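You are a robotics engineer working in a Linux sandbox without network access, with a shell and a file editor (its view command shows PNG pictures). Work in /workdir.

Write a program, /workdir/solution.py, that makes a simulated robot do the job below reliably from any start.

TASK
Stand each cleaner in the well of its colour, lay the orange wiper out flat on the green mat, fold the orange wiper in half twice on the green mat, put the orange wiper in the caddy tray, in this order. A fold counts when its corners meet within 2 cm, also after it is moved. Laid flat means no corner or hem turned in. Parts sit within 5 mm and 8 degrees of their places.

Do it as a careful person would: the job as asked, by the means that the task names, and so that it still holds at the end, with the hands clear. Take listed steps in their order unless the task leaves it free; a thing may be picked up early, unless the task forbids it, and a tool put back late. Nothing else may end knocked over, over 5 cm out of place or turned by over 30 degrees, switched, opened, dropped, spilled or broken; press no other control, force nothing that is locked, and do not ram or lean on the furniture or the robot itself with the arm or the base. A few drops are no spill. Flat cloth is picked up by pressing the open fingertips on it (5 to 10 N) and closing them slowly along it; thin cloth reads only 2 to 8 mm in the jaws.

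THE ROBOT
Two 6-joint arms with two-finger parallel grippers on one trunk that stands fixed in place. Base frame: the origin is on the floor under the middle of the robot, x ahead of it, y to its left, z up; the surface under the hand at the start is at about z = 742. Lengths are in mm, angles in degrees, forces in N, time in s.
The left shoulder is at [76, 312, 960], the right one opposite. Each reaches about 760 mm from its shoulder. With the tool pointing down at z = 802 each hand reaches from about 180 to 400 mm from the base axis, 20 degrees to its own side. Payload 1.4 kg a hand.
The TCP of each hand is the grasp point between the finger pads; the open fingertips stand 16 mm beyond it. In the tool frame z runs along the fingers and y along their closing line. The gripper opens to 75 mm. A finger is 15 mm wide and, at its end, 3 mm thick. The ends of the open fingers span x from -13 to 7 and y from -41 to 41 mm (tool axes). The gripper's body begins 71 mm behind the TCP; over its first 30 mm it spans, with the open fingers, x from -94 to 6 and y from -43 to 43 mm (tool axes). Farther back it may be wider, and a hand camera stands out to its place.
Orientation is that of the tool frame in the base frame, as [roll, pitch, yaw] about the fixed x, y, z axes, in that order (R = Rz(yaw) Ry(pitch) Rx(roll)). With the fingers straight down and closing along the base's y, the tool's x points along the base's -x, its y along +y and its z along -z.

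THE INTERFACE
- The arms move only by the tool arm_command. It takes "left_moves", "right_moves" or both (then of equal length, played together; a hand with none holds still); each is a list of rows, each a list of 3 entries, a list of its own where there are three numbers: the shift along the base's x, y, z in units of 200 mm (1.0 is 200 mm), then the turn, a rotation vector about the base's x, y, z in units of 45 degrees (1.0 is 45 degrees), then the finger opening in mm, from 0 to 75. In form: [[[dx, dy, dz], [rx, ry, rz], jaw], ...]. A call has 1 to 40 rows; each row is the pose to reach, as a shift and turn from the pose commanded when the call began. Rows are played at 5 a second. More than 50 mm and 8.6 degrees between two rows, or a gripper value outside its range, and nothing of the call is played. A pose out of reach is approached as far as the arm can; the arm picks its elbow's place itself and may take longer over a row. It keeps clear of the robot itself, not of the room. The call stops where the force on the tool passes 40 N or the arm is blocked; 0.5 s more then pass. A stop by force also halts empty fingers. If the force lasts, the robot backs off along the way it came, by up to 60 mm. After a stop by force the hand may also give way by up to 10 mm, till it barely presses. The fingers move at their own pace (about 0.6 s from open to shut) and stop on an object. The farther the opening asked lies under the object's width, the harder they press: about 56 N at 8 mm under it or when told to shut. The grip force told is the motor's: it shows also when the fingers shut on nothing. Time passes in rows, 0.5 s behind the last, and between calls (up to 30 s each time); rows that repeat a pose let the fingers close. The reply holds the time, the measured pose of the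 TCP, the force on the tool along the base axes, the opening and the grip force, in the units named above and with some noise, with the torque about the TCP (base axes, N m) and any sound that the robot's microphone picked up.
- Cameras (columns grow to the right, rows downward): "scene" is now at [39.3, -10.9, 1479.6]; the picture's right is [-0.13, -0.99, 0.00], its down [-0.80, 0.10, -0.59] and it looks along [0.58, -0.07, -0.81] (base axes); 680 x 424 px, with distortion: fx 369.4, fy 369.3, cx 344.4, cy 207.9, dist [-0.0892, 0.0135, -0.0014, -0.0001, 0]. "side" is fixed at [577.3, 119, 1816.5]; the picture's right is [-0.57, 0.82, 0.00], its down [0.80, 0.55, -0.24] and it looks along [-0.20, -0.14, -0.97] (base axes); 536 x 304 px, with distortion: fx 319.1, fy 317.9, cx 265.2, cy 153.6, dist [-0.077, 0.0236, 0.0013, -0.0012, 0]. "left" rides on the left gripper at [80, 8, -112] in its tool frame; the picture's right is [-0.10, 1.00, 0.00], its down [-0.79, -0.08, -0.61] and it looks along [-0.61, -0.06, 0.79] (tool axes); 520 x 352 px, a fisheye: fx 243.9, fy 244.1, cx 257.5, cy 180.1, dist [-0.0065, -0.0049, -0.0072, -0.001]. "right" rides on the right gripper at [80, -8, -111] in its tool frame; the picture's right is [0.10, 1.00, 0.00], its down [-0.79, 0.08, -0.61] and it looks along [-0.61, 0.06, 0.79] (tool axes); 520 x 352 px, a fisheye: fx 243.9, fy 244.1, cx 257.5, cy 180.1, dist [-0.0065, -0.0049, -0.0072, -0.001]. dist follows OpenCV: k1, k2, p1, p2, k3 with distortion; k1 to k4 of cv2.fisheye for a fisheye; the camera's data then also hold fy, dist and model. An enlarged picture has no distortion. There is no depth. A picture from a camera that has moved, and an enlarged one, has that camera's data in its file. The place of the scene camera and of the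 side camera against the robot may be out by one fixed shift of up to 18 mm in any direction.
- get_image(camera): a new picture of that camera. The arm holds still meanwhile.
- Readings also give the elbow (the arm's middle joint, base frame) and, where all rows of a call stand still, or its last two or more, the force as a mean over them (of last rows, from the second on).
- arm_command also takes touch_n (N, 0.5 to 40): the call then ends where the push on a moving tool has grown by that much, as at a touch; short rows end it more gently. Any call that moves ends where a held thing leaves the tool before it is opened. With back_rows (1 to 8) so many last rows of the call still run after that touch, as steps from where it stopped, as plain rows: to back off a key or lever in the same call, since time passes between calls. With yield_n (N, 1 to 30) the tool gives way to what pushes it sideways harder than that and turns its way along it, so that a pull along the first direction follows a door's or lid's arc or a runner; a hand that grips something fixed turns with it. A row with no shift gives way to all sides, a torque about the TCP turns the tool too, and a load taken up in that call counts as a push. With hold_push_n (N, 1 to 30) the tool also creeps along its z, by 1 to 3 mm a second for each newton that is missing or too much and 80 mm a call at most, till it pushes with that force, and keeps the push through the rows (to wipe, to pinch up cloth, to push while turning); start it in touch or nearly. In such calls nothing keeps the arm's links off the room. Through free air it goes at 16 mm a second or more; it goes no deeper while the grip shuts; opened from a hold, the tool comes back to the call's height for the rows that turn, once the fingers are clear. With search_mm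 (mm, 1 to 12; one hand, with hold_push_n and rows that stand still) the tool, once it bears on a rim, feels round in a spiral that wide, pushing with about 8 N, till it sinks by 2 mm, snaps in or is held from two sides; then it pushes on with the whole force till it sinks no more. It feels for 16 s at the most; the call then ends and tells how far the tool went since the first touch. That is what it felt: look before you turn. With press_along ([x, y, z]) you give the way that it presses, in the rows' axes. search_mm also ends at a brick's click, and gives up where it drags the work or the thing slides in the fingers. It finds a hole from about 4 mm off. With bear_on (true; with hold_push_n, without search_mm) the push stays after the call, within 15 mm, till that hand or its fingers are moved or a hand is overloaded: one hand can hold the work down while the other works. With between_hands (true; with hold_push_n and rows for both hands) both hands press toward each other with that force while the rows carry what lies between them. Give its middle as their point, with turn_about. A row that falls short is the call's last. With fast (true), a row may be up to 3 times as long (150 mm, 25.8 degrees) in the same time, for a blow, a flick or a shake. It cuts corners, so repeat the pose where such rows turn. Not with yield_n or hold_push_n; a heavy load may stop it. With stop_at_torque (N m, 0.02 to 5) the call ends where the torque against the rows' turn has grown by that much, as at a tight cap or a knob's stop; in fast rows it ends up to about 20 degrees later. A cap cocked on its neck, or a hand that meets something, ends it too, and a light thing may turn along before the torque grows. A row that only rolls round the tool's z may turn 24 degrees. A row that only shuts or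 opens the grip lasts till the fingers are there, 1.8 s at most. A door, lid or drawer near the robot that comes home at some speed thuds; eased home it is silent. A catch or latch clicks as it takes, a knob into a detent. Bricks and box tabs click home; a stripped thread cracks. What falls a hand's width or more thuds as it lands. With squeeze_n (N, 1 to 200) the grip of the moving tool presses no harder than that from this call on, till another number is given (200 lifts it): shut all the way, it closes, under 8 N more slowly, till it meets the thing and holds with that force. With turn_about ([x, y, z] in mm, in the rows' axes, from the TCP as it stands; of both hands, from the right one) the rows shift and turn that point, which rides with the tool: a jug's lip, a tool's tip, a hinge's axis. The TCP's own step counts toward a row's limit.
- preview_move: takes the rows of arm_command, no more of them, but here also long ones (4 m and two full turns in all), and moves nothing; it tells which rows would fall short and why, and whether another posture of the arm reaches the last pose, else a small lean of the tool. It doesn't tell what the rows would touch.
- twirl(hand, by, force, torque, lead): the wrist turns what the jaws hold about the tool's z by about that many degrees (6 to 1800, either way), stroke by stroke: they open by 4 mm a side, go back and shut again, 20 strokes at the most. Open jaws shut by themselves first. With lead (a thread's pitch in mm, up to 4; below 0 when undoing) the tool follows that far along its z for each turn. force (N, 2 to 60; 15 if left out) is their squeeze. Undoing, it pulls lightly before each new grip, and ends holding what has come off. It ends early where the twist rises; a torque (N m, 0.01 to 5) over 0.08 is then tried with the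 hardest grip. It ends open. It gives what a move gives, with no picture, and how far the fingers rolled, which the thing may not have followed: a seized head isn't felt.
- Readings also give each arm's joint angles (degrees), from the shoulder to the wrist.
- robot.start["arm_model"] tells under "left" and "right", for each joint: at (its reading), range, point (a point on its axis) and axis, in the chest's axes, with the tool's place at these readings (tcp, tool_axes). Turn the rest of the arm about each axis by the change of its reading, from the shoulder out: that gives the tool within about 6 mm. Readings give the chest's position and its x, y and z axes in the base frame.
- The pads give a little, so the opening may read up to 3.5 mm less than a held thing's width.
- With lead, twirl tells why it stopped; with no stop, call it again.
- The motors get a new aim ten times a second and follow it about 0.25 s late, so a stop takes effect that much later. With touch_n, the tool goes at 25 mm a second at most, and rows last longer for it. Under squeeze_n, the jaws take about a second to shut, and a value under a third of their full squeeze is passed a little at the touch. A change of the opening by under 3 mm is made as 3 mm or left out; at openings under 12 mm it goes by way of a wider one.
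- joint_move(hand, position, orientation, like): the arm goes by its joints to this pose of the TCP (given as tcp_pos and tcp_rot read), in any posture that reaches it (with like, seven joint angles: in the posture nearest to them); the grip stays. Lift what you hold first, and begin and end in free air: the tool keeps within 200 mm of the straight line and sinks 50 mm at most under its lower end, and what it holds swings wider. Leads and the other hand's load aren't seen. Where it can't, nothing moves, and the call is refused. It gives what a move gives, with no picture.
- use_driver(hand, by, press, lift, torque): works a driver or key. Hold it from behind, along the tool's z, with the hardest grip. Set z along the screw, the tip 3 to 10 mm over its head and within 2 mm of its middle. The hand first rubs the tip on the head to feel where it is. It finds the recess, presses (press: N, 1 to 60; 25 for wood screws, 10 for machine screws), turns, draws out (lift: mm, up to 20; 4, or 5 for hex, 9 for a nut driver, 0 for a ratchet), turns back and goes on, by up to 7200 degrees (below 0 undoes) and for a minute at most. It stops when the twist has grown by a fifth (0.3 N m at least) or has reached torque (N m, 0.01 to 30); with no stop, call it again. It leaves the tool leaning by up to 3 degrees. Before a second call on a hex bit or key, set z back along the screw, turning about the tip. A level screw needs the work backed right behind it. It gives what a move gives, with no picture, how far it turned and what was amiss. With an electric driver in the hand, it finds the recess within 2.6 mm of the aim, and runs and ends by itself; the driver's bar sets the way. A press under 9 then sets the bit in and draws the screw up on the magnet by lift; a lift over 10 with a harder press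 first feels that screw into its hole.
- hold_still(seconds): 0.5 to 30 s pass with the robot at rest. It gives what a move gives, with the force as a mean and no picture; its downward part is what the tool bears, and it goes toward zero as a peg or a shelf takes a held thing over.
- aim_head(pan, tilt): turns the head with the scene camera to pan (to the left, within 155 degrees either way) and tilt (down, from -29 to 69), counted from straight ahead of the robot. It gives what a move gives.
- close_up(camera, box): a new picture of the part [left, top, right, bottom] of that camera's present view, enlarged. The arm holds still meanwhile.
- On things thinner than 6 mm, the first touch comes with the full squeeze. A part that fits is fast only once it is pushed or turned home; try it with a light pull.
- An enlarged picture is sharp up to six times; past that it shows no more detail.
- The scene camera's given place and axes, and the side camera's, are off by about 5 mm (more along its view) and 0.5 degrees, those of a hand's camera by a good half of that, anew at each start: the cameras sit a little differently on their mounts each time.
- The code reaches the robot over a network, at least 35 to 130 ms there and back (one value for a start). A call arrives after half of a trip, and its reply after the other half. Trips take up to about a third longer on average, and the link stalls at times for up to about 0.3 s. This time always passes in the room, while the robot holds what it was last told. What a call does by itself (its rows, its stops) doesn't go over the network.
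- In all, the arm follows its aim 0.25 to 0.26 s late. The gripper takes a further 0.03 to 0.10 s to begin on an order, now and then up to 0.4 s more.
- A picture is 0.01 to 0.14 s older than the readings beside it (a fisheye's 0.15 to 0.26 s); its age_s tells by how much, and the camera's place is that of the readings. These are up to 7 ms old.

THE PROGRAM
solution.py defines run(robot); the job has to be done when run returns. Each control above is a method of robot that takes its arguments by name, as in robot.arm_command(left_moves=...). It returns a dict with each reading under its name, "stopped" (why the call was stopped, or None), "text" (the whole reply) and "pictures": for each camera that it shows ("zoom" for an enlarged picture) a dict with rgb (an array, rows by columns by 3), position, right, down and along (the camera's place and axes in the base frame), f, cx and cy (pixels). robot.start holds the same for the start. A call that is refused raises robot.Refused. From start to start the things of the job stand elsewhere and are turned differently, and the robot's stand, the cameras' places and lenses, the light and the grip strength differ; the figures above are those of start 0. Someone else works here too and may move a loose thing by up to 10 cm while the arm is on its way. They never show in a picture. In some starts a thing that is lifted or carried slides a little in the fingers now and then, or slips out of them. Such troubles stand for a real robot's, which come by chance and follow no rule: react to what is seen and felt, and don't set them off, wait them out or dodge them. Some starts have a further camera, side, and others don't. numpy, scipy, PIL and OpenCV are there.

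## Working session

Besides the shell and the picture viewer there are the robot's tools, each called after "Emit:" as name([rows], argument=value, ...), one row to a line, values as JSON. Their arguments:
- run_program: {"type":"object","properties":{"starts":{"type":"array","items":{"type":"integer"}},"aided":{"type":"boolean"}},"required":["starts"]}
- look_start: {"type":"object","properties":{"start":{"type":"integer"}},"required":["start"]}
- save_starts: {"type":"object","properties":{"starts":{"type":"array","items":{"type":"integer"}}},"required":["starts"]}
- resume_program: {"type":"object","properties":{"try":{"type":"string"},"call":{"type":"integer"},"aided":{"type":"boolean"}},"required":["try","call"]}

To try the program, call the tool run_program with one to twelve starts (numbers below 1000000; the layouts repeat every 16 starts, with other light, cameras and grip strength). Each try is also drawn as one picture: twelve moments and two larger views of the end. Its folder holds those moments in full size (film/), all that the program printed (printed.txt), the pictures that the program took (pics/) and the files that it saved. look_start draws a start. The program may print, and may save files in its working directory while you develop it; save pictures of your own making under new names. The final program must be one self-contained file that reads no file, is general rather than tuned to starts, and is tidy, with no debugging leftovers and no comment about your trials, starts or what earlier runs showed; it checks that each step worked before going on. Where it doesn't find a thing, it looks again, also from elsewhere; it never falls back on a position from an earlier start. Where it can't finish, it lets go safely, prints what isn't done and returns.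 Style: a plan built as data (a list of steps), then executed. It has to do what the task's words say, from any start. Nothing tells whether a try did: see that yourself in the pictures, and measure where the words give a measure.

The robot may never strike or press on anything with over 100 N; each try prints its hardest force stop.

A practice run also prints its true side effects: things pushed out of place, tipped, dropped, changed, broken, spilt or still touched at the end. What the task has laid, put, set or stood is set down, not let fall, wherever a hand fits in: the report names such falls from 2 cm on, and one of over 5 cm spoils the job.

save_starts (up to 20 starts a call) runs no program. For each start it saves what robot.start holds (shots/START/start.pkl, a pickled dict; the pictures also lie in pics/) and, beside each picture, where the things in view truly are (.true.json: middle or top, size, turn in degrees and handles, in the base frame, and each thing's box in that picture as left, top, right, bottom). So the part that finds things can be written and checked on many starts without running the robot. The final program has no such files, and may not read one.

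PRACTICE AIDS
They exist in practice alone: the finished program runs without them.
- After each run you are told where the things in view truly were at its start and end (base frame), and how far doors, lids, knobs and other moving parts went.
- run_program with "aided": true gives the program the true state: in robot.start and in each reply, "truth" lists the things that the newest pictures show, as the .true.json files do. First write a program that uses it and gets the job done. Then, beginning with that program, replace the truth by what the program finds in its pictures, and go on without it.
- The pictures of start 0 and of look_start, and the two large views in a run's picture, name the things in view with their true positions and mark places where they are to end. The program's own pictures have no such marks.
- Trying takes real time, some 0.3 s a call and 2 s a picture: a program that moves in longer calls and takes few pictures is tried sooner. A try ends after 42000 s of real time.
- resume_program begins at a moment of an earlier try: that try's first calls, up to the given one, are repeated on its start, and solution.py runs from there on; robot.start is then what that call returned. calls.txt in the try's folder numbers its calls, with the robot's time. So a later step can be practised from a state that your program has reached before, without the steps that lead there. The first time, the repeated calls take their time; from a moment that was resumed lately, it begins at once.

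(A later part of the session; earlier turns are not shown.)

```bash
cd /workdir && cat src/50_cleaners.py
```

```text
# ------------------------------------------------------------- the cleaners

# hole is the radius of the cleaner's well, and seat its place along the row of wells.
Cleaner = namedtuple("Cleaner", "name colour radius height cap_radius cap_height hole seat")
CLEANERS = (Cleaner("contact cleaner can", "red", 22.0, 125.0, 20.9, 30.0, 23.0, 66.5),
            Cleaner("alcohol bottle", "blue", 18.2, 100.0, 11.4, 21.0, 20.0, 12.5),
            Cleaner("swab tube", "green", 15.0, 90.0, 13.5, 21.5, 16.0, -34.5),
            Cleaner("grease pen", "yellow", 10.0, 110.0, 9.0, 21.0, 11.0, -74.5))
RIM_Z, FLOOR_Z = 778.0, 744.0
RING = 3.5  # the width of the coloured ring round each well

# How to move a cleaner: the poses that grip it where it is and in its well, each with the way that leads out.
Transfer = namedtuple("Transfer", "cleaner hand pick pick_exit place place_exit")
Ways = namedtuple("Ways", "poses exits cost gaps")


class Rod(namedtuple("Rod", "top axis")):
    """A cleaner's pose: the middle of its top, and the way from there to its foot."""

    def at(self, depth):
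        return self.top + np.multiply.outer(depth, self.axis)

    def placed(self, pose):
        return Rod(pose.pos + pose.rot @ self.top, pose.rot @ self.axis)


def barrel(rod, radius, depths, count=48):
    """Circles round a rod at these depths below its top."""
    first, second = np.linalg.svd(rod.axis[None])[2][1:]
    circle = radius * toward(np.arange(count) * 360 / count) @ [first, second]
    return (rod.at(depths)[:, None] + circle).reshape(-1, 3)


def hull(pixels):
    return pixels[cv2.convexHull(np.float32(pixels), returnPoints=False)[:, 0]]


def beyond(polygon, pixels):
    """How far each pixel lies outside a convex polygon."""
    normals = -leftward(unit(np.roll(polygon, -1, axis=0) - polygon))
    return (pixels @ normals.T - (polygon * normals).sum(axis=1)).max(axis=1)


def sight_caps(picture, cleaner, guess, spread, hinges=()):
    """The poses that explain a patch of a cleaner's colour as its cap, each after how well it does, best first.

    The top may lie off the guess by spread along the three axes, and the rod may have turned about the hinges."""
    def moved(x):
        return Rod(guess.top + x[:3] * spread, turn(x[3:] @ np.reshape(hinges, (-1, 3))) @ guess.axis)

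    def shape(x):
        return hull(picture.pixels(barrel(moved(x), cleaner.cap_radius, (0, cleaner.cap_height))))

    labels, _ = ndimage.label(mask_of(picture, cleaner.colour))
    found = [(0.0, guess)]
    for label in 1 + np.flatnonzero(np.bincount(labels.ravel())[1:] > 20):
        patch = np.argwhere(labels == label)[:, ::-1]
        across = np.linalg.svd(picture.rays(patch.mean(axis=0))[None])[2][1:]
        middle = guess.at(cleaner.cap_height / 2)
        x = vec(np.linalg.pinv(across * spread) @ across @ (picture.pos - middle), np.zeros(len(hinges)))
        if length(x) > 3 or not 0.35 < len(patch) / max(cv2.contourArea(np.float32(shape(x))), 1) < 2.2:
            continue
        border = outline(labels == label)
        x = robust_fit(lambda x: beyond(shape(x), border) + 0.9, x, (6, 1), lambda x: x, 5 / len(border) ** 0.5)
        shared = np.sum(beyond(shape(x), patch) < 0)
        found.append((shared / (cv2.contourArea(np.float32(shape(x))) + len(patch) - shared), moved(x)))
    return sorted(found, key=lambda item: -item[0])


class Row(namedtuple("Row", "middle yaw")):
    """The caddy's row of wells; yaw is the heading from the tray to the wells."""

    def at(self, ahead, left):
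        axis = toward(self.yaw)
        return self.middle + at_height(np.multiply.outer(ahead, axis) + np.multiply.outer(left, leftward(axis)), 0)

    def well(self, cleaner):
        return self.at(0, cleaner.seat)


def sight_wells(picture, guess, reach, cleaners, hidden):
    """The row of wells within reach of the guess, by the rings for these cleaners, or None.

    hidden are cleaners with their poses, in front of the rings."""
    masks = {cleaner: np.uint8(mask_of(picture, cleaner.colour)) for cleaner in cleaners}
    for cleaner, rod in hidden:
        cover = hull(picture.pixels(barrel(rod, cleaner.radius + 1, (0, cleaner.height))))
        cv2.fillConvexPoly(masks[cleaner], np.int32(cover), 0)
    steps = np.arange(-reach - 100, reach + 100.1, 1.5)
    ground = guess.middle + at_height(np.stack(np.meshgrid(steps, steps), axis=-1), 0)
    pixels = picture.pixels(ground)
    around = np.hypot(*np.meshgrid(*[np.arange(-33, 33.1, 1.5)] * 2))
    scores = {}
    for cleaner, mask in masks.items():
        ring, beside = (abs(around - cleaner.hole - RING / 2 - off) < 1.6 for off in (0, 5))
        scores[cleaner] = cv2.filter2D(sample(mask, pixels) * picture.inside(pixels), -1,
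                                       ring / ring.sum() - beside / beside.sum())
    yaws = guess.yaw + (np.arange(-30, 30.1, 1.5) if len(cleaners) > 1 else vec(0))
    votes = np.array([sum(np.roll(score, -np.int32(np.round(cleaner.seat * leftward(toward(yaw)) / 1.5))[::-1], (0, 1))
                          for cleaner, score in scores.items()) for yaw in yaws])
    k, *cell = np.unravel_index(np.argmax(votes), votes.shape)
    if votes.max() < 0.15 + 0.1 * len(cleaners):
        return None
    row = Row(ground[tuple(cell)], yaws[k])
    rays = {cleaner: picture.rays(np.argwhere(mask)[:, ::-1]) for cleaner, mask in masks.items() if mask.any()}

    def misses(x):
        moved = Row(row.middle + x[:3], row.yaw + x[3])
        return [length(strike(picture.pos, part, moved.middle[2]) - moved.well(cleaner)[:2]) - cleaner.hole - RING / 2
                for cleaner, part in rays.items()]

    x, whole = np.zeros(4), rays
    for band in (4.5, 3.2):
        rays = whole
        rays = {cleaner: part[abs(miss) < band] for (cleaner, part), miss in zip(whole.items(), misses(x))}
        x = robust_fit(lambda x: vec(*misses(x)), x, (6,), lambda x: x / 8, 8 / sum(map(len, rays.values())) ** 0.5)
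    return Row(row.middle + x[:3], row.yaw + x[3])


def sight_foot(picture, cleaner, well, rod, spread, resting):
    """The middle of a well and the shift of a held cleaner, from how its foot covers the dark hole; or None.

    The cleaner may lie off its guess by the rows of spread; a resting one stands on the rim."""
    def cover(shift, growth):
        sole = barrel(rod, cleaner.radius + growth - 1, (cleaner.height,))
        side = barrel(rod, cleaner.radius + growth, cleaner.height - vec(2, 45))
        return hull(picture.pixels(np.vstack([sole, side]) + shift))

    def border(mask):
        pixels = np.argwhere(mask & ~ndimage.binary_erosion(mask, border_value=1))[::2, ::-1]
        return pixels[length(strike(picture.pos, picture.rays(pixels), well[2]) - well[:2]) < cleaner.hole + 7]

    dark = cv2.GaussianBlur(np.float32(picture.rgb), (0, 0), 0.8).max(axis=-1) < 18
    inner = border(ndimage.binary_opening(dark, iterations=2))
    outer = border(ndimage.binary_closing(dark | mask_of(picture, cleaner.colour), iterations=2))
    outer = outer[beyond(cover(3 * rod.axis, 2), outer) > 0]
    if min(len(inner), len(outer)) < 50:
        return None
    rays, grain = (picture.rays(inner), picture.rays(outer)), length(well - picture.pos) / picture.lens[0, 0]

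    def misses(x):
        hole, ring = (length(strike(picture.pos, part, well[2] + x[2]) - well[:2] - x[:2]) - cleaner.hole for part in rays)
        return vec(np.maximum(hole, -grain * beyond(cover(x[3:6] @ spread, x[6]), inner)), ring - RING) + grain / 2

    def prior(x):
        height = (rod.at(cleaner.height) + x[3:6] @ spread - well - x[:3])[2]
        return vec(x[:3] / 3, x[3:6], x[6] / 0.35, resting * height / 0.2)

    fits = [robust_fit(misses, vec(np.zeros(5), slide, 0), (1.2, 0.4, 0.15), prior, 40 / len(inner) ** 0.5)
            for slide in (0, -1.2, 1.2)]
    x = min(fits, key=lambda x: np.minimum(abs(misses(x)), 0.5).sum())
    LOG('     fit', x[:3], x[3:6] * length(spread), x[6], 100 * np.mean(abs(misses(x)) < 0.35))
    SHOT(picture, 'foot', lines=[barrel(Rod(well + x[:3], UP), cleaner.hole, (0,)), barrel(rod, cleaner.radius + x[6], (cleaner.height - 2,)) + x[3:6] @ spread], extra=dict(colour=cleaner.colour, well=well, rod=rod, spread=spread, resting=resting))
    return (well + x[:3], x[3:6] @ spread) if np.mean(abs(misses(x)) < 0.35) > 0.45 else None


class Caddy:
    """Finding the cleaners and standing them in their wells."""

    LEANS = np.arange(-20, 70, 6.0)
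    DEPTHS = vec(12, 5)  # of the grip, below the cap
    AZIMUTHS = np.arange(-130, 131, 10.0)
    SLANTS = vec(0.8, 0.2)  # of the way in and out: 1 is along the fingers, 0 straight up

    # From the middle of the row of wells: how far ahead and to the left, half the size, and the top.
    PARTS = {"wells": (0, -2, (32, 100), RIM_Z), "front rim": (-229, -2, (3, 100), 768),
             "left rim": (-131, 96, (100, 3), 768), "right rim": (-131, -100, (100, 3), 768)}

    def __init__(self, bench):
        self.bench, self.rig = bench, bench.rig
        self.row, self.rods, self.seated = None, {}, set()

    def seat(self, cleaner):
        return Rod(at_height(self.row.well(cleaner), FLOOR_Z + cleaner.height), -UP)

    @staticmethod
    def post(cleaner, rod):
        return Post(rod.top[:2], cleaner.radius, rod.top[2])

    def locate(self, cleaner, picture):
        """Where a cleaner stands by a picture of the scene, with a closer look if that is news; or None."""
        def lies_at(rod, other):
            return length(strike(picture.pos, rod.top - picture.pos, other.top[2]) - other.top[:2]) < 5

        anywhere = Rod(vec(self.bench.on_mat(200, 250), TABLE_Z + cleaner.height), -UP)
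        rods = [rod for match, rod in sight_caps(picture, cleaner, anywhere, vec(130, 170, 0.2)) if match > 0.5]
        if cleaner in self.rods and any(lies_at(rod, self.rods[cleaner]) for rod in rods):
            return self.rods[cleaner]
        for rod in rods[:4]:
            closer = self.rig.look_at("scene", barrel(rod, 45, (-70, 40)))
            match, rod = sight_caps(closer, cleaner, rod, vec(35, 35, 0.2))[0]
            LOG('  closer', cleaner.colour, 100 * match)
            if match > 0.79:
                return self.seat(cleaner) if lies_at(rod, self.seat(cleaner)) else rod
        return None

    def survey(self, held=None):
        """Look for the caddy and the cleaners with the scene camera; tell which cleaners are not to be seen."""
        bench = self.bench
        area = at_height(bench.on_mat(vec(-60, -60, 450, 450), vec(-120, 560, -120, 560)), 800.0)
        picture = self.rig.look_at("scene", area)
        row = sight_wells(picture, self.row or Row(vec(bench.on_mat(60, 320), RIM_Z), bench.mat_yaw), 120,
                          CLEANERS, [(cleaner, self.seat(cleaner)) for cleaner in self.seated])
        if row is None:
            raise Trouble("the caddy is not to be seen")
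        self.row = Row(vec(strike(picture.pos, row.middle - picture.pos, RIM_Z), RIM_Z), row.yaw)
        for name, (ahead, left, half, top) in self.PARTS.items():
            bench.things[name] = Block(self.row.at(ahead, left)[:2], row.yaw, half, TABLE_Z, top)
        unseen = []
        for cleaner in (cleaner for cleaner in CLEANERS if cleaner != held):
            rod = self.locate(cleaner, picture)
            LOG('survey', cleaner.colour, rod and rod.top, ERR(bench, cleaner, rod))
            if rod is None:
                unseen.append(cleaner)
                continue
            (self.seated.add if rod.top[2] > TABLE_Z + cleaner.height + 2 else self.seated.discard)(cleaner)
            self.rods[cleaner] = rod
            bench.things[cleaner.name] = self.post(cleaner, rod)
        SHOT(picture, 'survey', marks=[self.row.well(c) for c in CLEANERS] + [r.top for r in self.rods.values()])
        return unseen

    def ways_in(self, hand, cleaner, rod, opening, rise, others):
        """All ways to grip an upright cleaner: poses, exits, a cost, and the gaps to the fixed and the other things."""
        lean, depth, azimuth, slant = np.meshgrid(self.LEANS, self.DEPTHS + cleaner.cap_height, self.AZIMUTHS,
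                                                  self.SLANTS, indexing="ij")
        poses = Pose(rod.top - depth[..., None] * UP, tool(azimuth.ravel(), lean.ravel()).reshape(*lean.shape, 3, 3))
        back = slant * np.tan(np.radians(np.clip(lean, 0, 48)))
        exits = (depth + 40)[..., None] * at_height(-back[..., None] * toward(azimuth), 1.0)
        arm = self.rig.arms[hand]
        room = np.min([arm.room(shifted(poses, shift)) for shift in (0, exits, rise * UP)], axis=0)
        reached = room > 3
        cost = np.where(reached, 2 * np.maximum(12 - room, 0) + 0.2 * abs(lean) + 2 * np.maximum(-lean, 0)
                        + 3 * (depth.max() > depth) + 0.04 * abs(wrap(azimuth - arm.bearing(rod.top))) + 1 - slant, np.inf)
        ways = Pose(poses.pos[reached] + np.multiply.outer((0, 0.45, 1), exits[reached]), poses.rot[reached])
        groups = {"fixed": [TABLE, *self.bench.obstacles([other.name for other in CLEANERS])], **others}
        gaps = {name: np.full(cost.shape, np.inf) for name in groups}
        for name, group in groups.items():
            if reached.any():
                gaps[name][reached] = clearance(ways, gripper_points(opening), group).min(axis=0)
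        return Ways(poses, exits, cost, gaps)

    def blindness(self, hand, cleaner, poses, post):
        """A cost for how far a post hides a cleaner's well from the camera of the hand that brings the cleaner."""
        well = self.row.well(cleaner)
        eyes = placed(poses, self.rig.mounts[hand].pos[None]) + (RIM_Z - FLOOR_Z) * UP
        gap = post.distance(well + (eyes - well) * np.linspace(0.05, 0.8, 16)[:, None]).min(axis=-1)
        return 300 * np.clip(0.9 - gap / cleaner.radius, 0, 1) ** 2

    def choose(self):
        """The transfer with which the safest order of all that are still to be made begins."""
        waiting = [cleaner for cleaner in self.rods if cleaner not in self.seated]
        options, blind = {}, {}
        for cleaner, hand in itertools.product(waiting, HANDS):
            others = {(other, seated): [self.post(other, self.seat(other) if seated else self.rods[other])]
                      for other in self.rods for seated in (False, True) if other != cleaner}
            options[cleaner, hand] = (
                self.ways_in(hand, cleaner, self.rods[cleaner], 2 * cleaner.radius + 18, 20, others),
                self.ways_in(hand, cleaner, self.seat(cleaner), 2 * cleaner.radius + 8, 50, others))
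            blind[cleaner, hand] = {key: self.blindness(hand, cleaner, options[cleaner, hand][1].poses, post)
                                    for key, (post,) in others.items()}

        @functools.cache
        def best(cleaner, seated):
            found = []
            for hand in HANDS:
                costs, around = [], [(other, other in seated) for other in self.rods if other != cleaner]
                for _, _, cost, gaps in options[cleaner, hand]:
                    gap = np.min([gaps[key] for key in ["fixed", *around]], axis=0)
                    costs.append(cost + 0.25 * np.maximum(18 - gap, 0) ** 2 + 1000 * (gap < 2))
                costs[1] += sum(blind[cleaner, hand][key] for key in around)
                total = sum(cost.min(axis=(2, 3)) for cost in costs)
                grip = np.unravel_index(np.argmin(total), total.shape)
                ends = []
                for (poses, exits, _, gaps), cost in zip(options[cleaner, hand], costs):
                    k = grip + np.unravel_index(np.argmin(cost[grip]), cost.shape[2:])
                    ends += [Pose(poses.pos[k], poses.rot[k]), exits[k]]
                found.append((total[grip], Transfer(cleaner, hand, *ends)))
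            return min(found, key=lambda item: item[0])

        orders = [[best(cleaner, frozenset(self.seated.union(order[:k]))) for k, cleaner in enumerate(order)]
                  for order in itertools.permutations(waiting)]
        order = min(orders, key=lambda order: sum(min(cost, 3000 - 100 * k) for k, (cost, _) in enumerate(order)))
        LOG('order', *[f"{t.cleaner.colour} {t.hand[0]} c{c:.0f} lean{np.degrees(np.arcsin(-t.pick.rot[2, 0])):.0f} az{heading(-leftward(t.pick.rot[:2, 1])):.0f}/{heading(-leftward(t.place.rot[:2, 1])):.0f} |" for c, t in order])
        if order[0][0] >= 1000:
            raise Trouble(f"no hand has room to move the {order[0][1].cleaner.name}")
        return order[0][1]

    def pick(self, transfer):
        """Take a cleaner off the table; tell its pose in the tool frame."""
        rig, cleaner, hand = self.rig, transfer.cleaner, transfer.hand
        self.bench.travel({hand: shifted(transfer.pick, transfer.pick_exit)}, {hand: 2 * cleaner.radius + 18})
        rig.wait(0.5)
        picture = rig.look(hand)
        SHOT(picture, 'before', marks=[r.top for r in self.rods.values()])
        for other, known in self.rods.items():
            sightings = [(match, length(unit(rod.top - picture.pos) - unit(known.top - picture.pos)) > 0.07)
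                         for match, rod in sight_caps(picture, other, known, vec(40, 40, 3)) if match]
            if sightings and sightings[0][0] > 0.87 and all(elsewhere for _, elsewhere in sightings):
                raise Trouble(f"the {other.name} has been moved")
        known = self.rods[cleaner]
        picture = rig.look_at(hand, barrel(known, cleaner.cap_radius + 15, (-12, cleaner.cap_height + 12)))
        match, rod = sight_caps(picture, cleaner, known, vec(5, 5, 4))[0]
        shift = rod.top - known.top
        LOG('  before', shift, 100 * match)
        if match < 0.6:
            raise Trouble(f"the {cleaner.name} is not where it was")
        grip = shifted(transfer.pick, shift)
        rig.move({hand: shifted(grip, 0.5 * transfer.pick_exit)}, step=20)
        rig.move({hand: grip}, step=14)
        rig.settle({hand: grip})
        HAND(hand, f'  at grip {tip_of(grip)}')
        rig.stand({hand: np.linspace(rig.width(hand), 2 * cleaner.radius - 10, 6).tolist() + [0, 0]})
        HAND(hand, '  gripped')
        if abs(rig.width(hand) - 2 * cleaner.radius + 1.2) > 3:
            raise Trouble(f"the fingers did not shut on the {cleaner.name}")
        pose = rig.pose(hand)
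        return Rod((rod.top - pose.pos) @ pose.rot * [1, 0, 1], unit(rod.axis @ pose.rot * [1, 0, 1]))

    def carry(self, transfer, held, goal):
        cleaner, hand = transfer.cleaner, transfer.hand
        load = barrel(held, cleaner.radius, np.linspace(0, cleaner.height, 8), 8)
        self.rig.move({hand: shifted(self.rig.pose(hand), 12 * UP)}, step=10)
        self.rig.move({hand: self.bench.route(hand, goal, [load], [cleaner.name])}, step=30)

    def lower(self, hand, force, rows):
        """Let the hand sink till it bears on something, for some rows at most; tell how far it sank."""
        height = self.rig.tip(hand)[2]
        self.rig.stand({hand: [0] * rows}, hold_push_n=force, press_along=[0, 0, -1])
        LOG('   lower', height - self.rig.tip(hand)[2], self.rig.state[hand + '_ft_force'])
        return height - self.rig.tip(hand)[2]

    def release(self, transfer, way_out):
        self.rig.stand({transfer.hand: [2 * transfer.cleaner.radius + 8] * 2})
        self.rig.move({transfer.hand: shifted(self.rig.pose(transfer.hand), way_out)}, step=20)

    def insert(self, transfer, held):
        """Bring a held cleaner's foot over its well, watching it, and lower it to the bottom."""
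        rig, cleaner, hand = self.rig, transfer.cleaner, transfer.hand
        self.carry(transfer, held, shifted(transfer.place, (RIM_Z - FLOOR_Z + 18) * UP))
        rig.wait(0.5)
        picture = rig.look_at(hand, barrel(Rod(self.row.well(cleaner), UP), cleaner.hole + 22, (0,)))
        row = sight_wells(picture, self.row, 18, [cleaner], [(cleaner, held.placed(rig.pose(hand)))])
        SHOT(picture, 'rings', lines=[barrel(Rod(row.well(cleaner), UP), cleaner.hole, (0,))] if row else [])
        if row is None:
            raise Trouble(f"the well of the {cleaner.name} is not where it was")
        LOG('  rings', row.middle - self.row.middle, ERR(self.bench, cleaner, held.placed(rig.pose(hand))))
        rot = turn(np.degrees(np.cross(transfer.place.rot @ held.axis, -UP))) @ transfer.place.rot
        spread = np.array([2 * np.cross([0, 1, 0], held.axis), [0, 1, 0], 4 * held.axis])
        well, foot = row.well(cleaner), held.at(cleaner.height)

        def watch(resting):
            pose = rig.pose(hand)
            picture = rig.look_at(hand, barrel(Rod(well, UP), cleaner.hole + 8, (0, 10)))
            seen = sight_foot(picture, cleaner, well, held.placed(pose), spread @ pose.rot.T, resting)
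            if seen: LOG('   foot', placed(pose, (held.at(cleaner.height) + seen[1] @ pose.rot)[None])[0] - seen[0], 'resting' if resting else '')
            else: LOG('   foot unseen')
            return (seen[0], held.at(cleaner.height) + seen[1] @ pose.rot) if seen else (well, foot)

        for attempt in range(8):
            for height in (11, 7.5, 4.5, 2.5):
                rig.nudge(hand, Pose(well + height * UP - rot @ foot, rot))
                if height > 3:
                    well, foot = watch(resting=False)
            LOG('   FOOT', placed(rig.pose(hand), foot[None])[0] - well)
            if self.lower(hand, 3, 6) > 12:
                break
            well, foot = watch(resting=True)
            held, spread = Rod(foot - cleaner.height * held.axis, held.axis), 0.8 * unit(spread)
            if abs(rig.width(hand) - 2 * cleaner.radius) > 5:
                raise Trouble(f"the {cleaner.name} has slipped in the fingers")
        else:
            raise Trouble(f"the {cleaner.name} does not go into its well")
        for force in (5, 7, 10):
            if self.lower(hand, force, 8) < 8 and placed(rig.pose(hand), foot[None])[0, 2] < well[2] + FLOOR_Z - RIM_Z + 7:
                break
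        LOG('   END', placed(rig.pose(hand), foot[None])[0] - well, 'attempts', attempt + 1)
        self.release(transfer, transfer.place_exit)
        self.bench.things[cleaner.name] = self.post(cleaner, self.seat(cleaner))
        self.seated.add(cleaner)

    def put_back(self, transfer, held):
        self.carry(transfer, held, shifted(transfer.pick, 12 * UP))
        self.lower(transfer.hand, 3, 8)
        self.release(transfer, transfer.pick_exit)

    def move(self, transfer):
        """Make one transfer; a cleaner that cannot be brought into its well is stood where it was."""
        held = self.pick(transfer)
        try:
            self.insert(transfer, held)
        except Trouble:
            if self.rig.jaw[transfer.hand] == 0 and self.rig.width(transfer.hand) > 10:
                self.put_back(transfer, held)
            raise
```

```bash
cd /workdir && cat src/10_geometry.py src/20_rig.py
```

```text
"""Stand four cleaners in their wells, then spread, fold and stow a wiper.

Lengths are in mm and angles in degrees. Places are given in a frame that is
the robot's base frame as the scene camera sees it, levelled on the green mat.
"""
import functools
import itertools
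from collections import namedtuple

import cv2
import numpy as np
from scipy import ndimage, optimize
from scipy.spatial.transform import Rotation

HANDS = ("left", "right")
OTHER = {"left": "right", "right": "left"}
SIDE = {"left": 1.0, "right": -1.0}
UP = np.array([0.0, 0.0, 1.0])

MAT_Z, MAT_SIZE = 742.0, 381.0
TABLE_Z = 740.0
WIPER_SIZE = 296.0
FINGERTIP = np.array([0.0, 0.0, 14.0])

Pose = namedtuple("Pose", "pos rot")


class Trouble(Exception):
    """A step did not work out."""


# ---------------------------------------------------------------- geometry

def vec(*parts):
    return np.hstack(parts).astype(float)


def length(v):
    return np.linalg.norm(v, axis=-1)


def unit(v):
    return v / np.maximum(length(v), 1e-9)[..., None]


def heading(v):
    return np.degrees(np.arctan2(v[..., 1], v[..., 0]))


def toward(angle):
    angle = np.radians(angle)
    return np.stack([np.cos(angle), np.sin(angle)], axis=-1)


def leftward(v):
    return np.stack([-v[..., 1], v[..., 0]], axis=-1)


def wrap(angle, period=360.0):
    return (angle + period / 2) % period - period / 2


def at_height(xy, z):
    xy = np.asarray(xy, float)[..., :2]
    return np.concatenate([xy, np.broadcast_to(z, xy.shape[:-1])[..., None]], axis=-1)


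def turn(rotvec):
    shape = np.shape(rotvec)[:-1] + (3, 3)
    return Rotation.from_rotvec(np.reshape(rotvec, (-1, 3)), degrees=True).as_matrix().reshape(shape)


def turn_between(start, end):
    return Rotation.from_matrix(end @ start.T).as_rotvec(degrees=True)


def tool(azimuth, lean):
    """Tool axes with a level closing line and the fingers leaning toward azimuth."""
    angles = np.stack(np.broadcast_arrays(azimuth, np.negative(lean)), axis=-1)
    return Rotation.from_euler("ZY", angles, degrees=True).as_matrix() * [-1.0, 1.0, -1.0]


def tip_pose(point, rot):
    """The pose that puts the fingertips at a point."""
    return Pose(point - rot @ FINGERTIP, rot)


def tip_of(pose):
    return pose.pos + pose.rot @ FINGERTIP


def stacked(poses):
    return Pose(*map(np.array, zip(*poses)))


def shifted(pose, shift):
    return Pose(pose.pos + shift, pose.rot)


def between(start, end, share):
    return Pose(start.pos + share * (end.pos - start.pos),
                turn(share * turn_between(start.rot, end.rot)) @ start.rot)


# --------------------------------------------------------- arm and gripper

class Arm:
    """The joints of one arm, and how far the hand truly lies from its readings."""

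    LIMITS = np.array([[-110.0, -60, 26, -88, -70, -118], [110, 118, 170, 88, 70, 118]])
    SAG = vec(0, 0.065, 0.1, 0.25, 0.7, 0)  # degrees for each N m that a joint bears
    # The errors are: six joint zeros, shift and tilt of the base, turn and shift of the camera.
    USUAL_ERRORS = vec(0, -0.6, 0.3, np.zeros(6), 0.1, -0.7, np.zeros(6))
    ERROR_SPREAD = vec(0.5, 0.5, 0.5, 1.3, 1.5, 3, 5, 5, 5, 0.2, 0.3, 0.3, 0.3, 0.3, 2.8, 2.8, 2.8)

    def __init__(self, hand):
        self.base = vec(60, 300 * SIDE[hand], 960)
        self.errors = self.USUAL_ERRORS

    def bearing(self, point):
        return heading(point[..., :2] - self.base[:2])

    def angles(self, pose):
        """Joint angles, from the base to the wrist, for one pose or an array of them."""
        upper_arm, forearm = 264.0, np.hypot(245.0, 60.0)
        wrist = pose.pos - pose.rot @ vec(44.0, 0.0, 166.3) - self.base
        swing = heading(wrist)
        hand = turn(-np.multiply.outer(swing, UP)) @ pose.rot * [-1, 1, -1]
        pitch = np.arctan2(hand[..., 0, 2], hand[..., 2, 2])
        out = length(wrist[..., :2]) - 20.0 + 74.0 * np.sin(pitch)
        rise = wrist[..., 2] + 74.0 * np.cos(pitch)
        bend = np.arccos(np.clip((out ** 2 + rise ** 2 - upper_arm ** 2 - forearm ** 2)
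                                 / (2 * upper_arm * forearm), -1, 1))
        shoulder = np.arctan2(out, rise) - np.arctan2(forearm * np.sin(bend), upper_arm + forearm * np.cos(bend))
        elbow = bend + np.arctan2(60.0, 245.0)
        return np.degrees(np.stack([np.radians(swing), shoulder, elbow, pitch + np.pi - shoulder - elbow,
                                    -np.arcsin(np.clip(hand[..., 1, 2], -1, 1)),
                                    np.arctan2(hand[..., 1, 0], hand[..., 1, 1])], axis=-1))

    def links(self, angles):
        """Axis and place of each joint, and the pose of the tool."""
        axes, places, place, rot = [], [], self.base, np.eye(3)
        chain = ((2, (20, 0, 0)), (1, (0, 0, 264)), (1, (-60, 0, 245)),
                 (1, (0, 0, -74)), (0, (0, 0, 0)), (2, (-44, 0, -166.3)))
        for angle, (axis, link) in zip(angles - [0, 0, 0, 180, 0, 0], chain):
            axes.append(rot[:, axis])
            places.append(place)
            rot = rot @ turn(angle * np.eye(3)[axis])
            place = place + rot @ link
        return np.array(axes), np.array(places), Pose(place, rot * [-1, 1, -1])

    def slack(self, angles):
        """How far the joints stand from their readings."""
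        axes, places, pose = self.links(angles)
        centres = np.vstack([(places[1:4] + places[2:5]) / 2,
                             places[4] + [[0, 0, 30], [15, 0, 90]] @ pose.rot.T])
        moments = np.cross(centres - places[:, None], -0.00981 * UP) * vec(1.2, 1.0, 0.4, 0.4, 0.7)[:, None]
        return self.errors[:6] + self.SAG * np.triu(np.einsum("jmk,jk->jm", moments, axes), -1).sum(axis=1)

    def true(self, read):
        angles, tilt = self.angles(read), turn(vec(self.errors[9:11], 0))
        pose = self.links(angles + self.slack(angles))[2]
        return Pose(self.base + self.errors[6:9] + tilt @ (pose.pos - self.base), tilt @ pose.rot)

    def true_angles(self, pose):
        tilt = turn(vec(self.errors[9:11], 0))
        return self.angles(Pose(self.base + (pose.pos - self.base - self.errors[6:9]) @ tilt, tilt.T @ pose.rot))

    def told(self, pose):
        """What the arm has to read for the hand to be truly at this pose."""
        angles = self.true_angles(pose)
        return self.links(angles - self.slack(angles))[2]

    def room(self, pose):
        """Degrees left to the nearest joint limit; below 0 if out of reach."""
        angles = self.true_angles(pose) - self.errors[:6]
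        return np.minimum(angles - self.LIMITS[0], self.LIMITS[1] - angles).min(axis=-1)

    def camera(self, read, mount):
        """The true pose of a camera that is said to sit at mount in the tool frame."""
        pose = self.true(read)
        return Pose(pose.pos + pose.rot @ (mount.pos + self.errors[14:]),
                    pose.rot @ turn(self.errors[11:14]) @ mount.rot)

    def swing_to(self, start, end, draw):
        """Poses on the way that turns all joints evenly, with the hand drawn in on the way by draw."""
        first, last = self.angles(start), self.angles(end)
        poses = []
        for share in np.linspace(0, 1, 21)[1:-1]:
            pose = self.links(first + (last - first) * share)[2]
            poses.append(shifted(pose, vec(-draw * np.sin(np.pi * share) * toward(self.bearing(pose.pos)), 0)))
        return poses + [end]


def gripper_points(opening):
    """Points on the surface of the hand, in the tool frame."""
    points = []
    for z, back, thick in ((15, -8, 3), (5, -13, 4), (-5, -21, 7), (-16, -30, 10), (-28, -41, 15),
                           (-39, -55, 22), (-48, -72, 29), (-55, -95, 31), (-70, -95, 31)):
        for x in np.linspace(back, 7, 2 + int(-back / 14)):
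            points += [(x, side * (opening / 2 + out), z)
                       for side in (-1, 1) for out in np.linspace(0, thick, 2 + thick // 16)]
    points += itertools.product(np.linspace(-94, 6, 8), np.linspace(-46, 46, 7), (-64, -88))
    for z in (-105, -125, -145, -170, -200, -240):
        points += [(*(vec(-44, 0) + 32 * toward(angle)), z) for angle in range(0, 360, 30)]
    points += itertools.product((-120, -95), (-30, 0, 30), (-138, -170, -200))
    points += [(x, 0, -118) for x in range(0, 70, 14)]
    points += itertools.product((66, 84, 102), (-22, 0, 22), (-102, -120, -138))
    return np.array(points, float)


class Post(namedtuple("Post", "centre radius top")):
    """An upright cylinder that stands on the table."""

    def distance(self, points):
        flat = np.sqrt((points[..., 0] - self.centre[0]) ** 2 + (points[..., 1] - self.centre[1]) ** 2)
        return outside(flat - self.radius, points[..., 2] - self.top)


class Block(namedtuple("Block", "centre yaw half bottom top")):
    """An upright box."""

    def distance(self, points):
        (cos, sin), x, y = toward(self.yaw), points[..., 0] - self.centre[0], points[..., 1] - self.centre[1]
        flat = outside(abs(x * cos + y * sin) - self.half[0], abs(y * cos - x * sin) - self.half[1])
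        return outside(flat, np.maximum(points[..., 2] - self.top, self.bottom - points[..., 2]))


class Wall(namedtuple("Wall", "point normal")):
    """An upright plane; the free side is the one that the normal points to."""

    def distance(self, points):
        return (points[..., :2] - self.point) @ self.normal


def walls_between(tips):
    """For each hand, a wall half way to the other hand's fingertips, if that hand is at work too."""
    return {hand: [Wall((tip + tips[OTHER[hand]])[:2] / 2, unit((tip - tips[OTHER[hand]])[:2]))]
            if len(tips) > 1 else [] for hand, tip in tips.items()}


def outside(a, b):
    return np.sqrt(np.maximum(a, 0) ** 2 + np.maximum(b, 0) ** 2) + np.minimum(np.maximum(a, b), 0)


def placed(pose, points):
    """Where points of the tool are, for one pose or an array of them."""
    return points @ np.swapaxes(pose.rot, -1, -2) + pose.pos[..., None, :]


def clearance(pose, points, obstacles):
    """The least distance from points of the tool to the obstacles, for one pose or an array of them."""
    cloud = placed(pose, points)
    return np.min([thing.distance(cloud).min(axis=-1) for thing in obstacles], axis=0)


ROBOT_BODY = {"shelf": Block(vec(0, 0), 0.0, (170.0, 410.0), 805.0, 865.0),
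              "left shoulder": Post(vec(60, 300), 76.0, 1030.0), "right shoulder": Post(vec(60, -300), 76.0, 1030.0)}
TABLE = Block(vec(0, 0), 0.0, (2000.0, 2000.0), 0.0, MAT_Z)


# ------------------------------------------------------- cameras and motion

class Picture:
    """A picture together with the place and lens of its camera."""

    def __init__(self, data):
        self.rgb = data["rgb"]
        self.pos = np.array(data["position"], float)
        axes = np.array([data["right"], data["down"], data["along"]], float).T
        self.rot = Rotation.from_matrix(axes).as_matrix()
        self.lens = np.array([[data["f"], 0, data["cx"]], [0, data.get("fy", data["f"]), data["cy"]], [0, 0, 1.0]])
        self.dist = np.array(data["dist"], float) if "dist" in data else np.zeros(5)
        self.fisheye = data.get("model") == "fisheye"
        self.size = vec(self.rgb.shape[1], self.rgb.shape[0])

    def pixels(self, points):
        x, y, z = np.moveaxis((np.asarray(points, float) - self.pos) @ self.rot, -1, 0)
        if self.fisheye:
            off = np.maximum(np.hypot(x, y), 1e-9)
            angle = np.minimum(np.arctan2(off, z), 1.3)
            scale = angle * np.polyval(vec(self.dist[::-1], 1), angle ** 2) / off
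            x, y = x * scale, y * scale
        else:
            k1, k2, p1, p2, k3 = self.dist
            x, y = x / np.maximum(z, 1e-3), y / np.maximum(z, 1e-3)
            r2 = x * x + y * y
            scale = np.polyval([k3, k2, k1, 1], np.minimum(r2, 2.5))
            x, y = (x * scale + 2 * p1 * x * y + p2 * (r2 + 2 * x * x),
                    y * scale + 2 * p2 * x * y + p1 * (r2 + 2 * y * y))
        return np.stack([x, y], axis=-1) * self.lens.diagonal()[:2] + self.lens[:2, 2]

    def rays(self, pixels):
        pixels = np.asarray(pixels, float)
        flat = pixels.reshape(-1, 1, 2)
        if self.fisheye:
            plane = cv2.fisheye.undistortPoints(flat, self.lens, self.dist)
        else:
            plane = cv2.undistortPointsIter(flat, self.lens, self.dist, None, None, (3, 20, 1e-6))
        return unit(at_height(plane.reshape(pixels.shape), 1.0)) @ self.rot.T

    def places(self, pixels, z):
        """Where the rays through these pixels come down to height z."""
        return strike(self.pos, self.rays(pixels), z)

    def inside(self, pixels, margin=0):
        return np.all((pixels >= margin) & (pixels <= self.size - 1 - margin), axis=-1)


def strike(origin, rays, z):
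    return origin[:2] + rays[..., :2] * ((z - origin[2]) / np.minimum(rays[..., 2], -1e-3))[..., None]


def sample(image, pixels):
    """Interpolated values of an image at any array of pixel places."""
    if image.ndim == 3:
        return np.stack([sample(image[..., k], pixels) for k in range(image.shape[2])], axis=-1)
    return ndimage.map_coordinates(image, [pixels[..., 1], pixels[..., 0]], np.float32, order=1, mode="nearest")


class Rig:
    """The robot, with the corrections found for its arms and its scene camera."""

    def __init__(self, robot):
        self.robot = robot
        self.state = dict(robot.start)
        self.arms = {hand: Arm(hand) for hand in HANDS}
        self.jaw = {hand: min(75.0, self.width(hand)) for hand in HANDS}
        self.scene_error = Pose(np.zeros(3), np.eye(3))
        self.lenses = dict(robot.start["pictures"])
        self.mounts = {hand: self.mount(hand, Picture(self.lenses[hand])) for hand in HANDS}

    def call(self, control, **arguments):
        try:
            reply = getattr(self.robot, control)(**arguments)
        except self.robot.Refused as refusal:
            raise Trouble(f"{control} was refused: {refusal}") from None
        self.state.update(reply)
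        return reply

    def reading(self, hand):
        return Pose(vec(self.state[hand + "_tcp_pos"]),
                    Rotation.from_euler("xyz", self.state[hand + "_tcp_rot"], degrees=True).as_matrix())

    def pose(self, hand):
        return self.arms[hand].true(self.reading(hand))

    def tip(self, hand):
        return tip_of(self.pose(hand))

    def width(self, hand):
        return self.state[hand + "_width"]

    def mount(self, hand, picture):
        read = self.reading(hand)
        return Pose((picture.pos - read.pos) @ read.rot, read.rot.T @ picture.rot)

    def placed(self, camera, data):
        picture = Picture(data)
        if camera == "scene":
            picture.pos, picture.rot = picture.pos + self.scene_error.pos, self.scene_error.rot @ picture.rot
        else:
            picture.pos, picture.rot = self.arms[camera].camera(self.reading(camera), self.mount(camera, picture))
        return picture

    def look(self, camera):
        self.lenses[camera] = self.call("get_image", camera=camera)["pictures"][camera]
        return self.placed(camera, self.lenses[camera])

    def view(self, camera):
        """The geometry of a camera's whole view as it is now, without a new picture."""
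        picture = self.placed(camera, self.lenses[camera])
        if camera != "scene":
            picture.pos, picture.rot = self.arms[camera].camera(self.reading(camera), self.mounts[camera])
        return picture

    def look_at(self, camera, points):
        """An enlarged picture that takes in these points."""
        view = self.view(camera)
        pixels = np.clip(view.pixels(points).reshape(-1, 2), 0, view.size)
        middle = (pixels.min(axis=0) + pixels.max(axis=0)) / 2
        half = np.minimum(np.maximum(np.ptp(pixels, axis=0) / 2 + 2, view.size / 12), view.size / 2)
        middle = np.clip(middle, half, view.size - half)
        box = [int(edge) for edge in vec(middle - half, middle + half)]
        return self.placed(camera, self.call("close_up", camera=camera, box=box)["pictures"]["zoom"])

    def wait(self, seconds):
        self.call("hold_still", seconds=seconds)

    def play(self, tracks, jaws=None, **options):
        """Play one reading a row for each hand in tracks; tell why the motion stopped, if it did."""
        count = len(next(iter(tracks.values())))
        openings = {hand: np.broadcast_to((jaws or {}).get(hand, self.jaw[hand]), count) for hand in tracks}
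        origins, done = {hand: self.reading(hand) for hand in tracks}, 0
        while done < count:
            rows = {hand: np.array([[(pose.pos - origins[hand].pos) / 200, turn_between(origins[hand].rot, pose.rot) / 45]
                                    for pose in track[done:done + 40]]) for hand, track in tracks.items()}
            # A call holds 40 rows at most, and its turn is kept well under half a circle.
            take = min(np.argmax(np.append(length(part[:, 1]) > 2.2, True)) for part in rows.values())
            stopped = self.call("arm_command", **options, **{
                hand + "_moves": [row.tolist() + [float(jaw)] for row, jaw in zip(part[:take], openings[hand][done:])]
                for hand, part in rows.items()})["stopped"]
            done += take
            origins = {hand: track[done - 1] for hand, track in tracks.items()}
            self.jaw.update({hand: float(openings[hand][done - 1]) for hand in tracks})
            if stopped:
                return stopped
            for hand, goal in origins.items():
                if "hold_push_n" not in options and length(self.reading(hand).pos - goal.pos) > 38:
                    return f"the {hand} hand fell short"
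        return None

    def try_move(self, routes, step=44.0, jaws=None, **options):
        """Lead the hands through their waypoints together, at up to step mm a row; tell why they stopped early."""
        routes = {hand: [self.reading(hand)] + [self.arms[hand].told(pose) for pose in
                                                (route if isinstance(route, list) else [route])]
                  for hand, route in routes.items()}
        legs = np.max([[max(length(b.pos - a.pos) / step, length(turn_between(a.rot, b.rot)) / 7.4, 1e-3)
                        for a, b in zip(route, route[1:])] for route in routes.values()], axis=0)
        ends = np.cumsum(vec(0, legs))
        pace = np.ones(int(np.ceil(ends[-1])) + (1 if ends[-1] > 2 else 0))
        pace[[0, -1]] = 0.5 if ends[-1] > 2 else 1.0
        marks = np.interp(np.cumsum(pace) / pace.sum() * ends[-1], ends, np.arange(len(ends)))
        leg = np.minimum(marks.astype(int), len(legs) - 1)
        tracks = {hand: [between(route[k], route[k + 1], mark - k) for k, mark in zip(leg, marks)]
                  for hand, route in routes.items()}
        return self.play(tracks, jaws, **options)

    def move(self, routes, step=44.0, jaws=None, **options):
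        stopped = self.try_move(routes, step, jaws, **options)
        if stopped:
            raise Trouble(f"a move ended early: {stopped}")

    def nudge(self, hand, pose):
        """Make a short move and let the hand come to rest."""
        start, goal = self.reading(hand), self.arms[hand].told(pose)
        count = 1 + int(max(length(goal.pos - start.pos) / 8, length(turn_between(start.rot, goal.rot)) / 4))
        stopped = self.play({hand: [between(start, goal, (k + 1) / count) for k in range(count)] + [goal]})
        if stopped:
            raise Trouble(f"a move ended early: {stopped}")

    def settle(self, poses, within=1.5):
        """Correct the hands till they rest at these poses."""
        for _ in range(4):
            if max(length(tip_of(pose) - self.tip(hand)) for hand, pose in poses.items()) < within:
                return
            self.move(poses, step=15)

    def stand(self, jaws, **options):
        """Play rows that stand still; jaws holds each hand's openings, one a row."""
        return self.play({hand: [self.reading(hand)] * len(row) for hand, row in jaws.items()}, jaws, **options)
```

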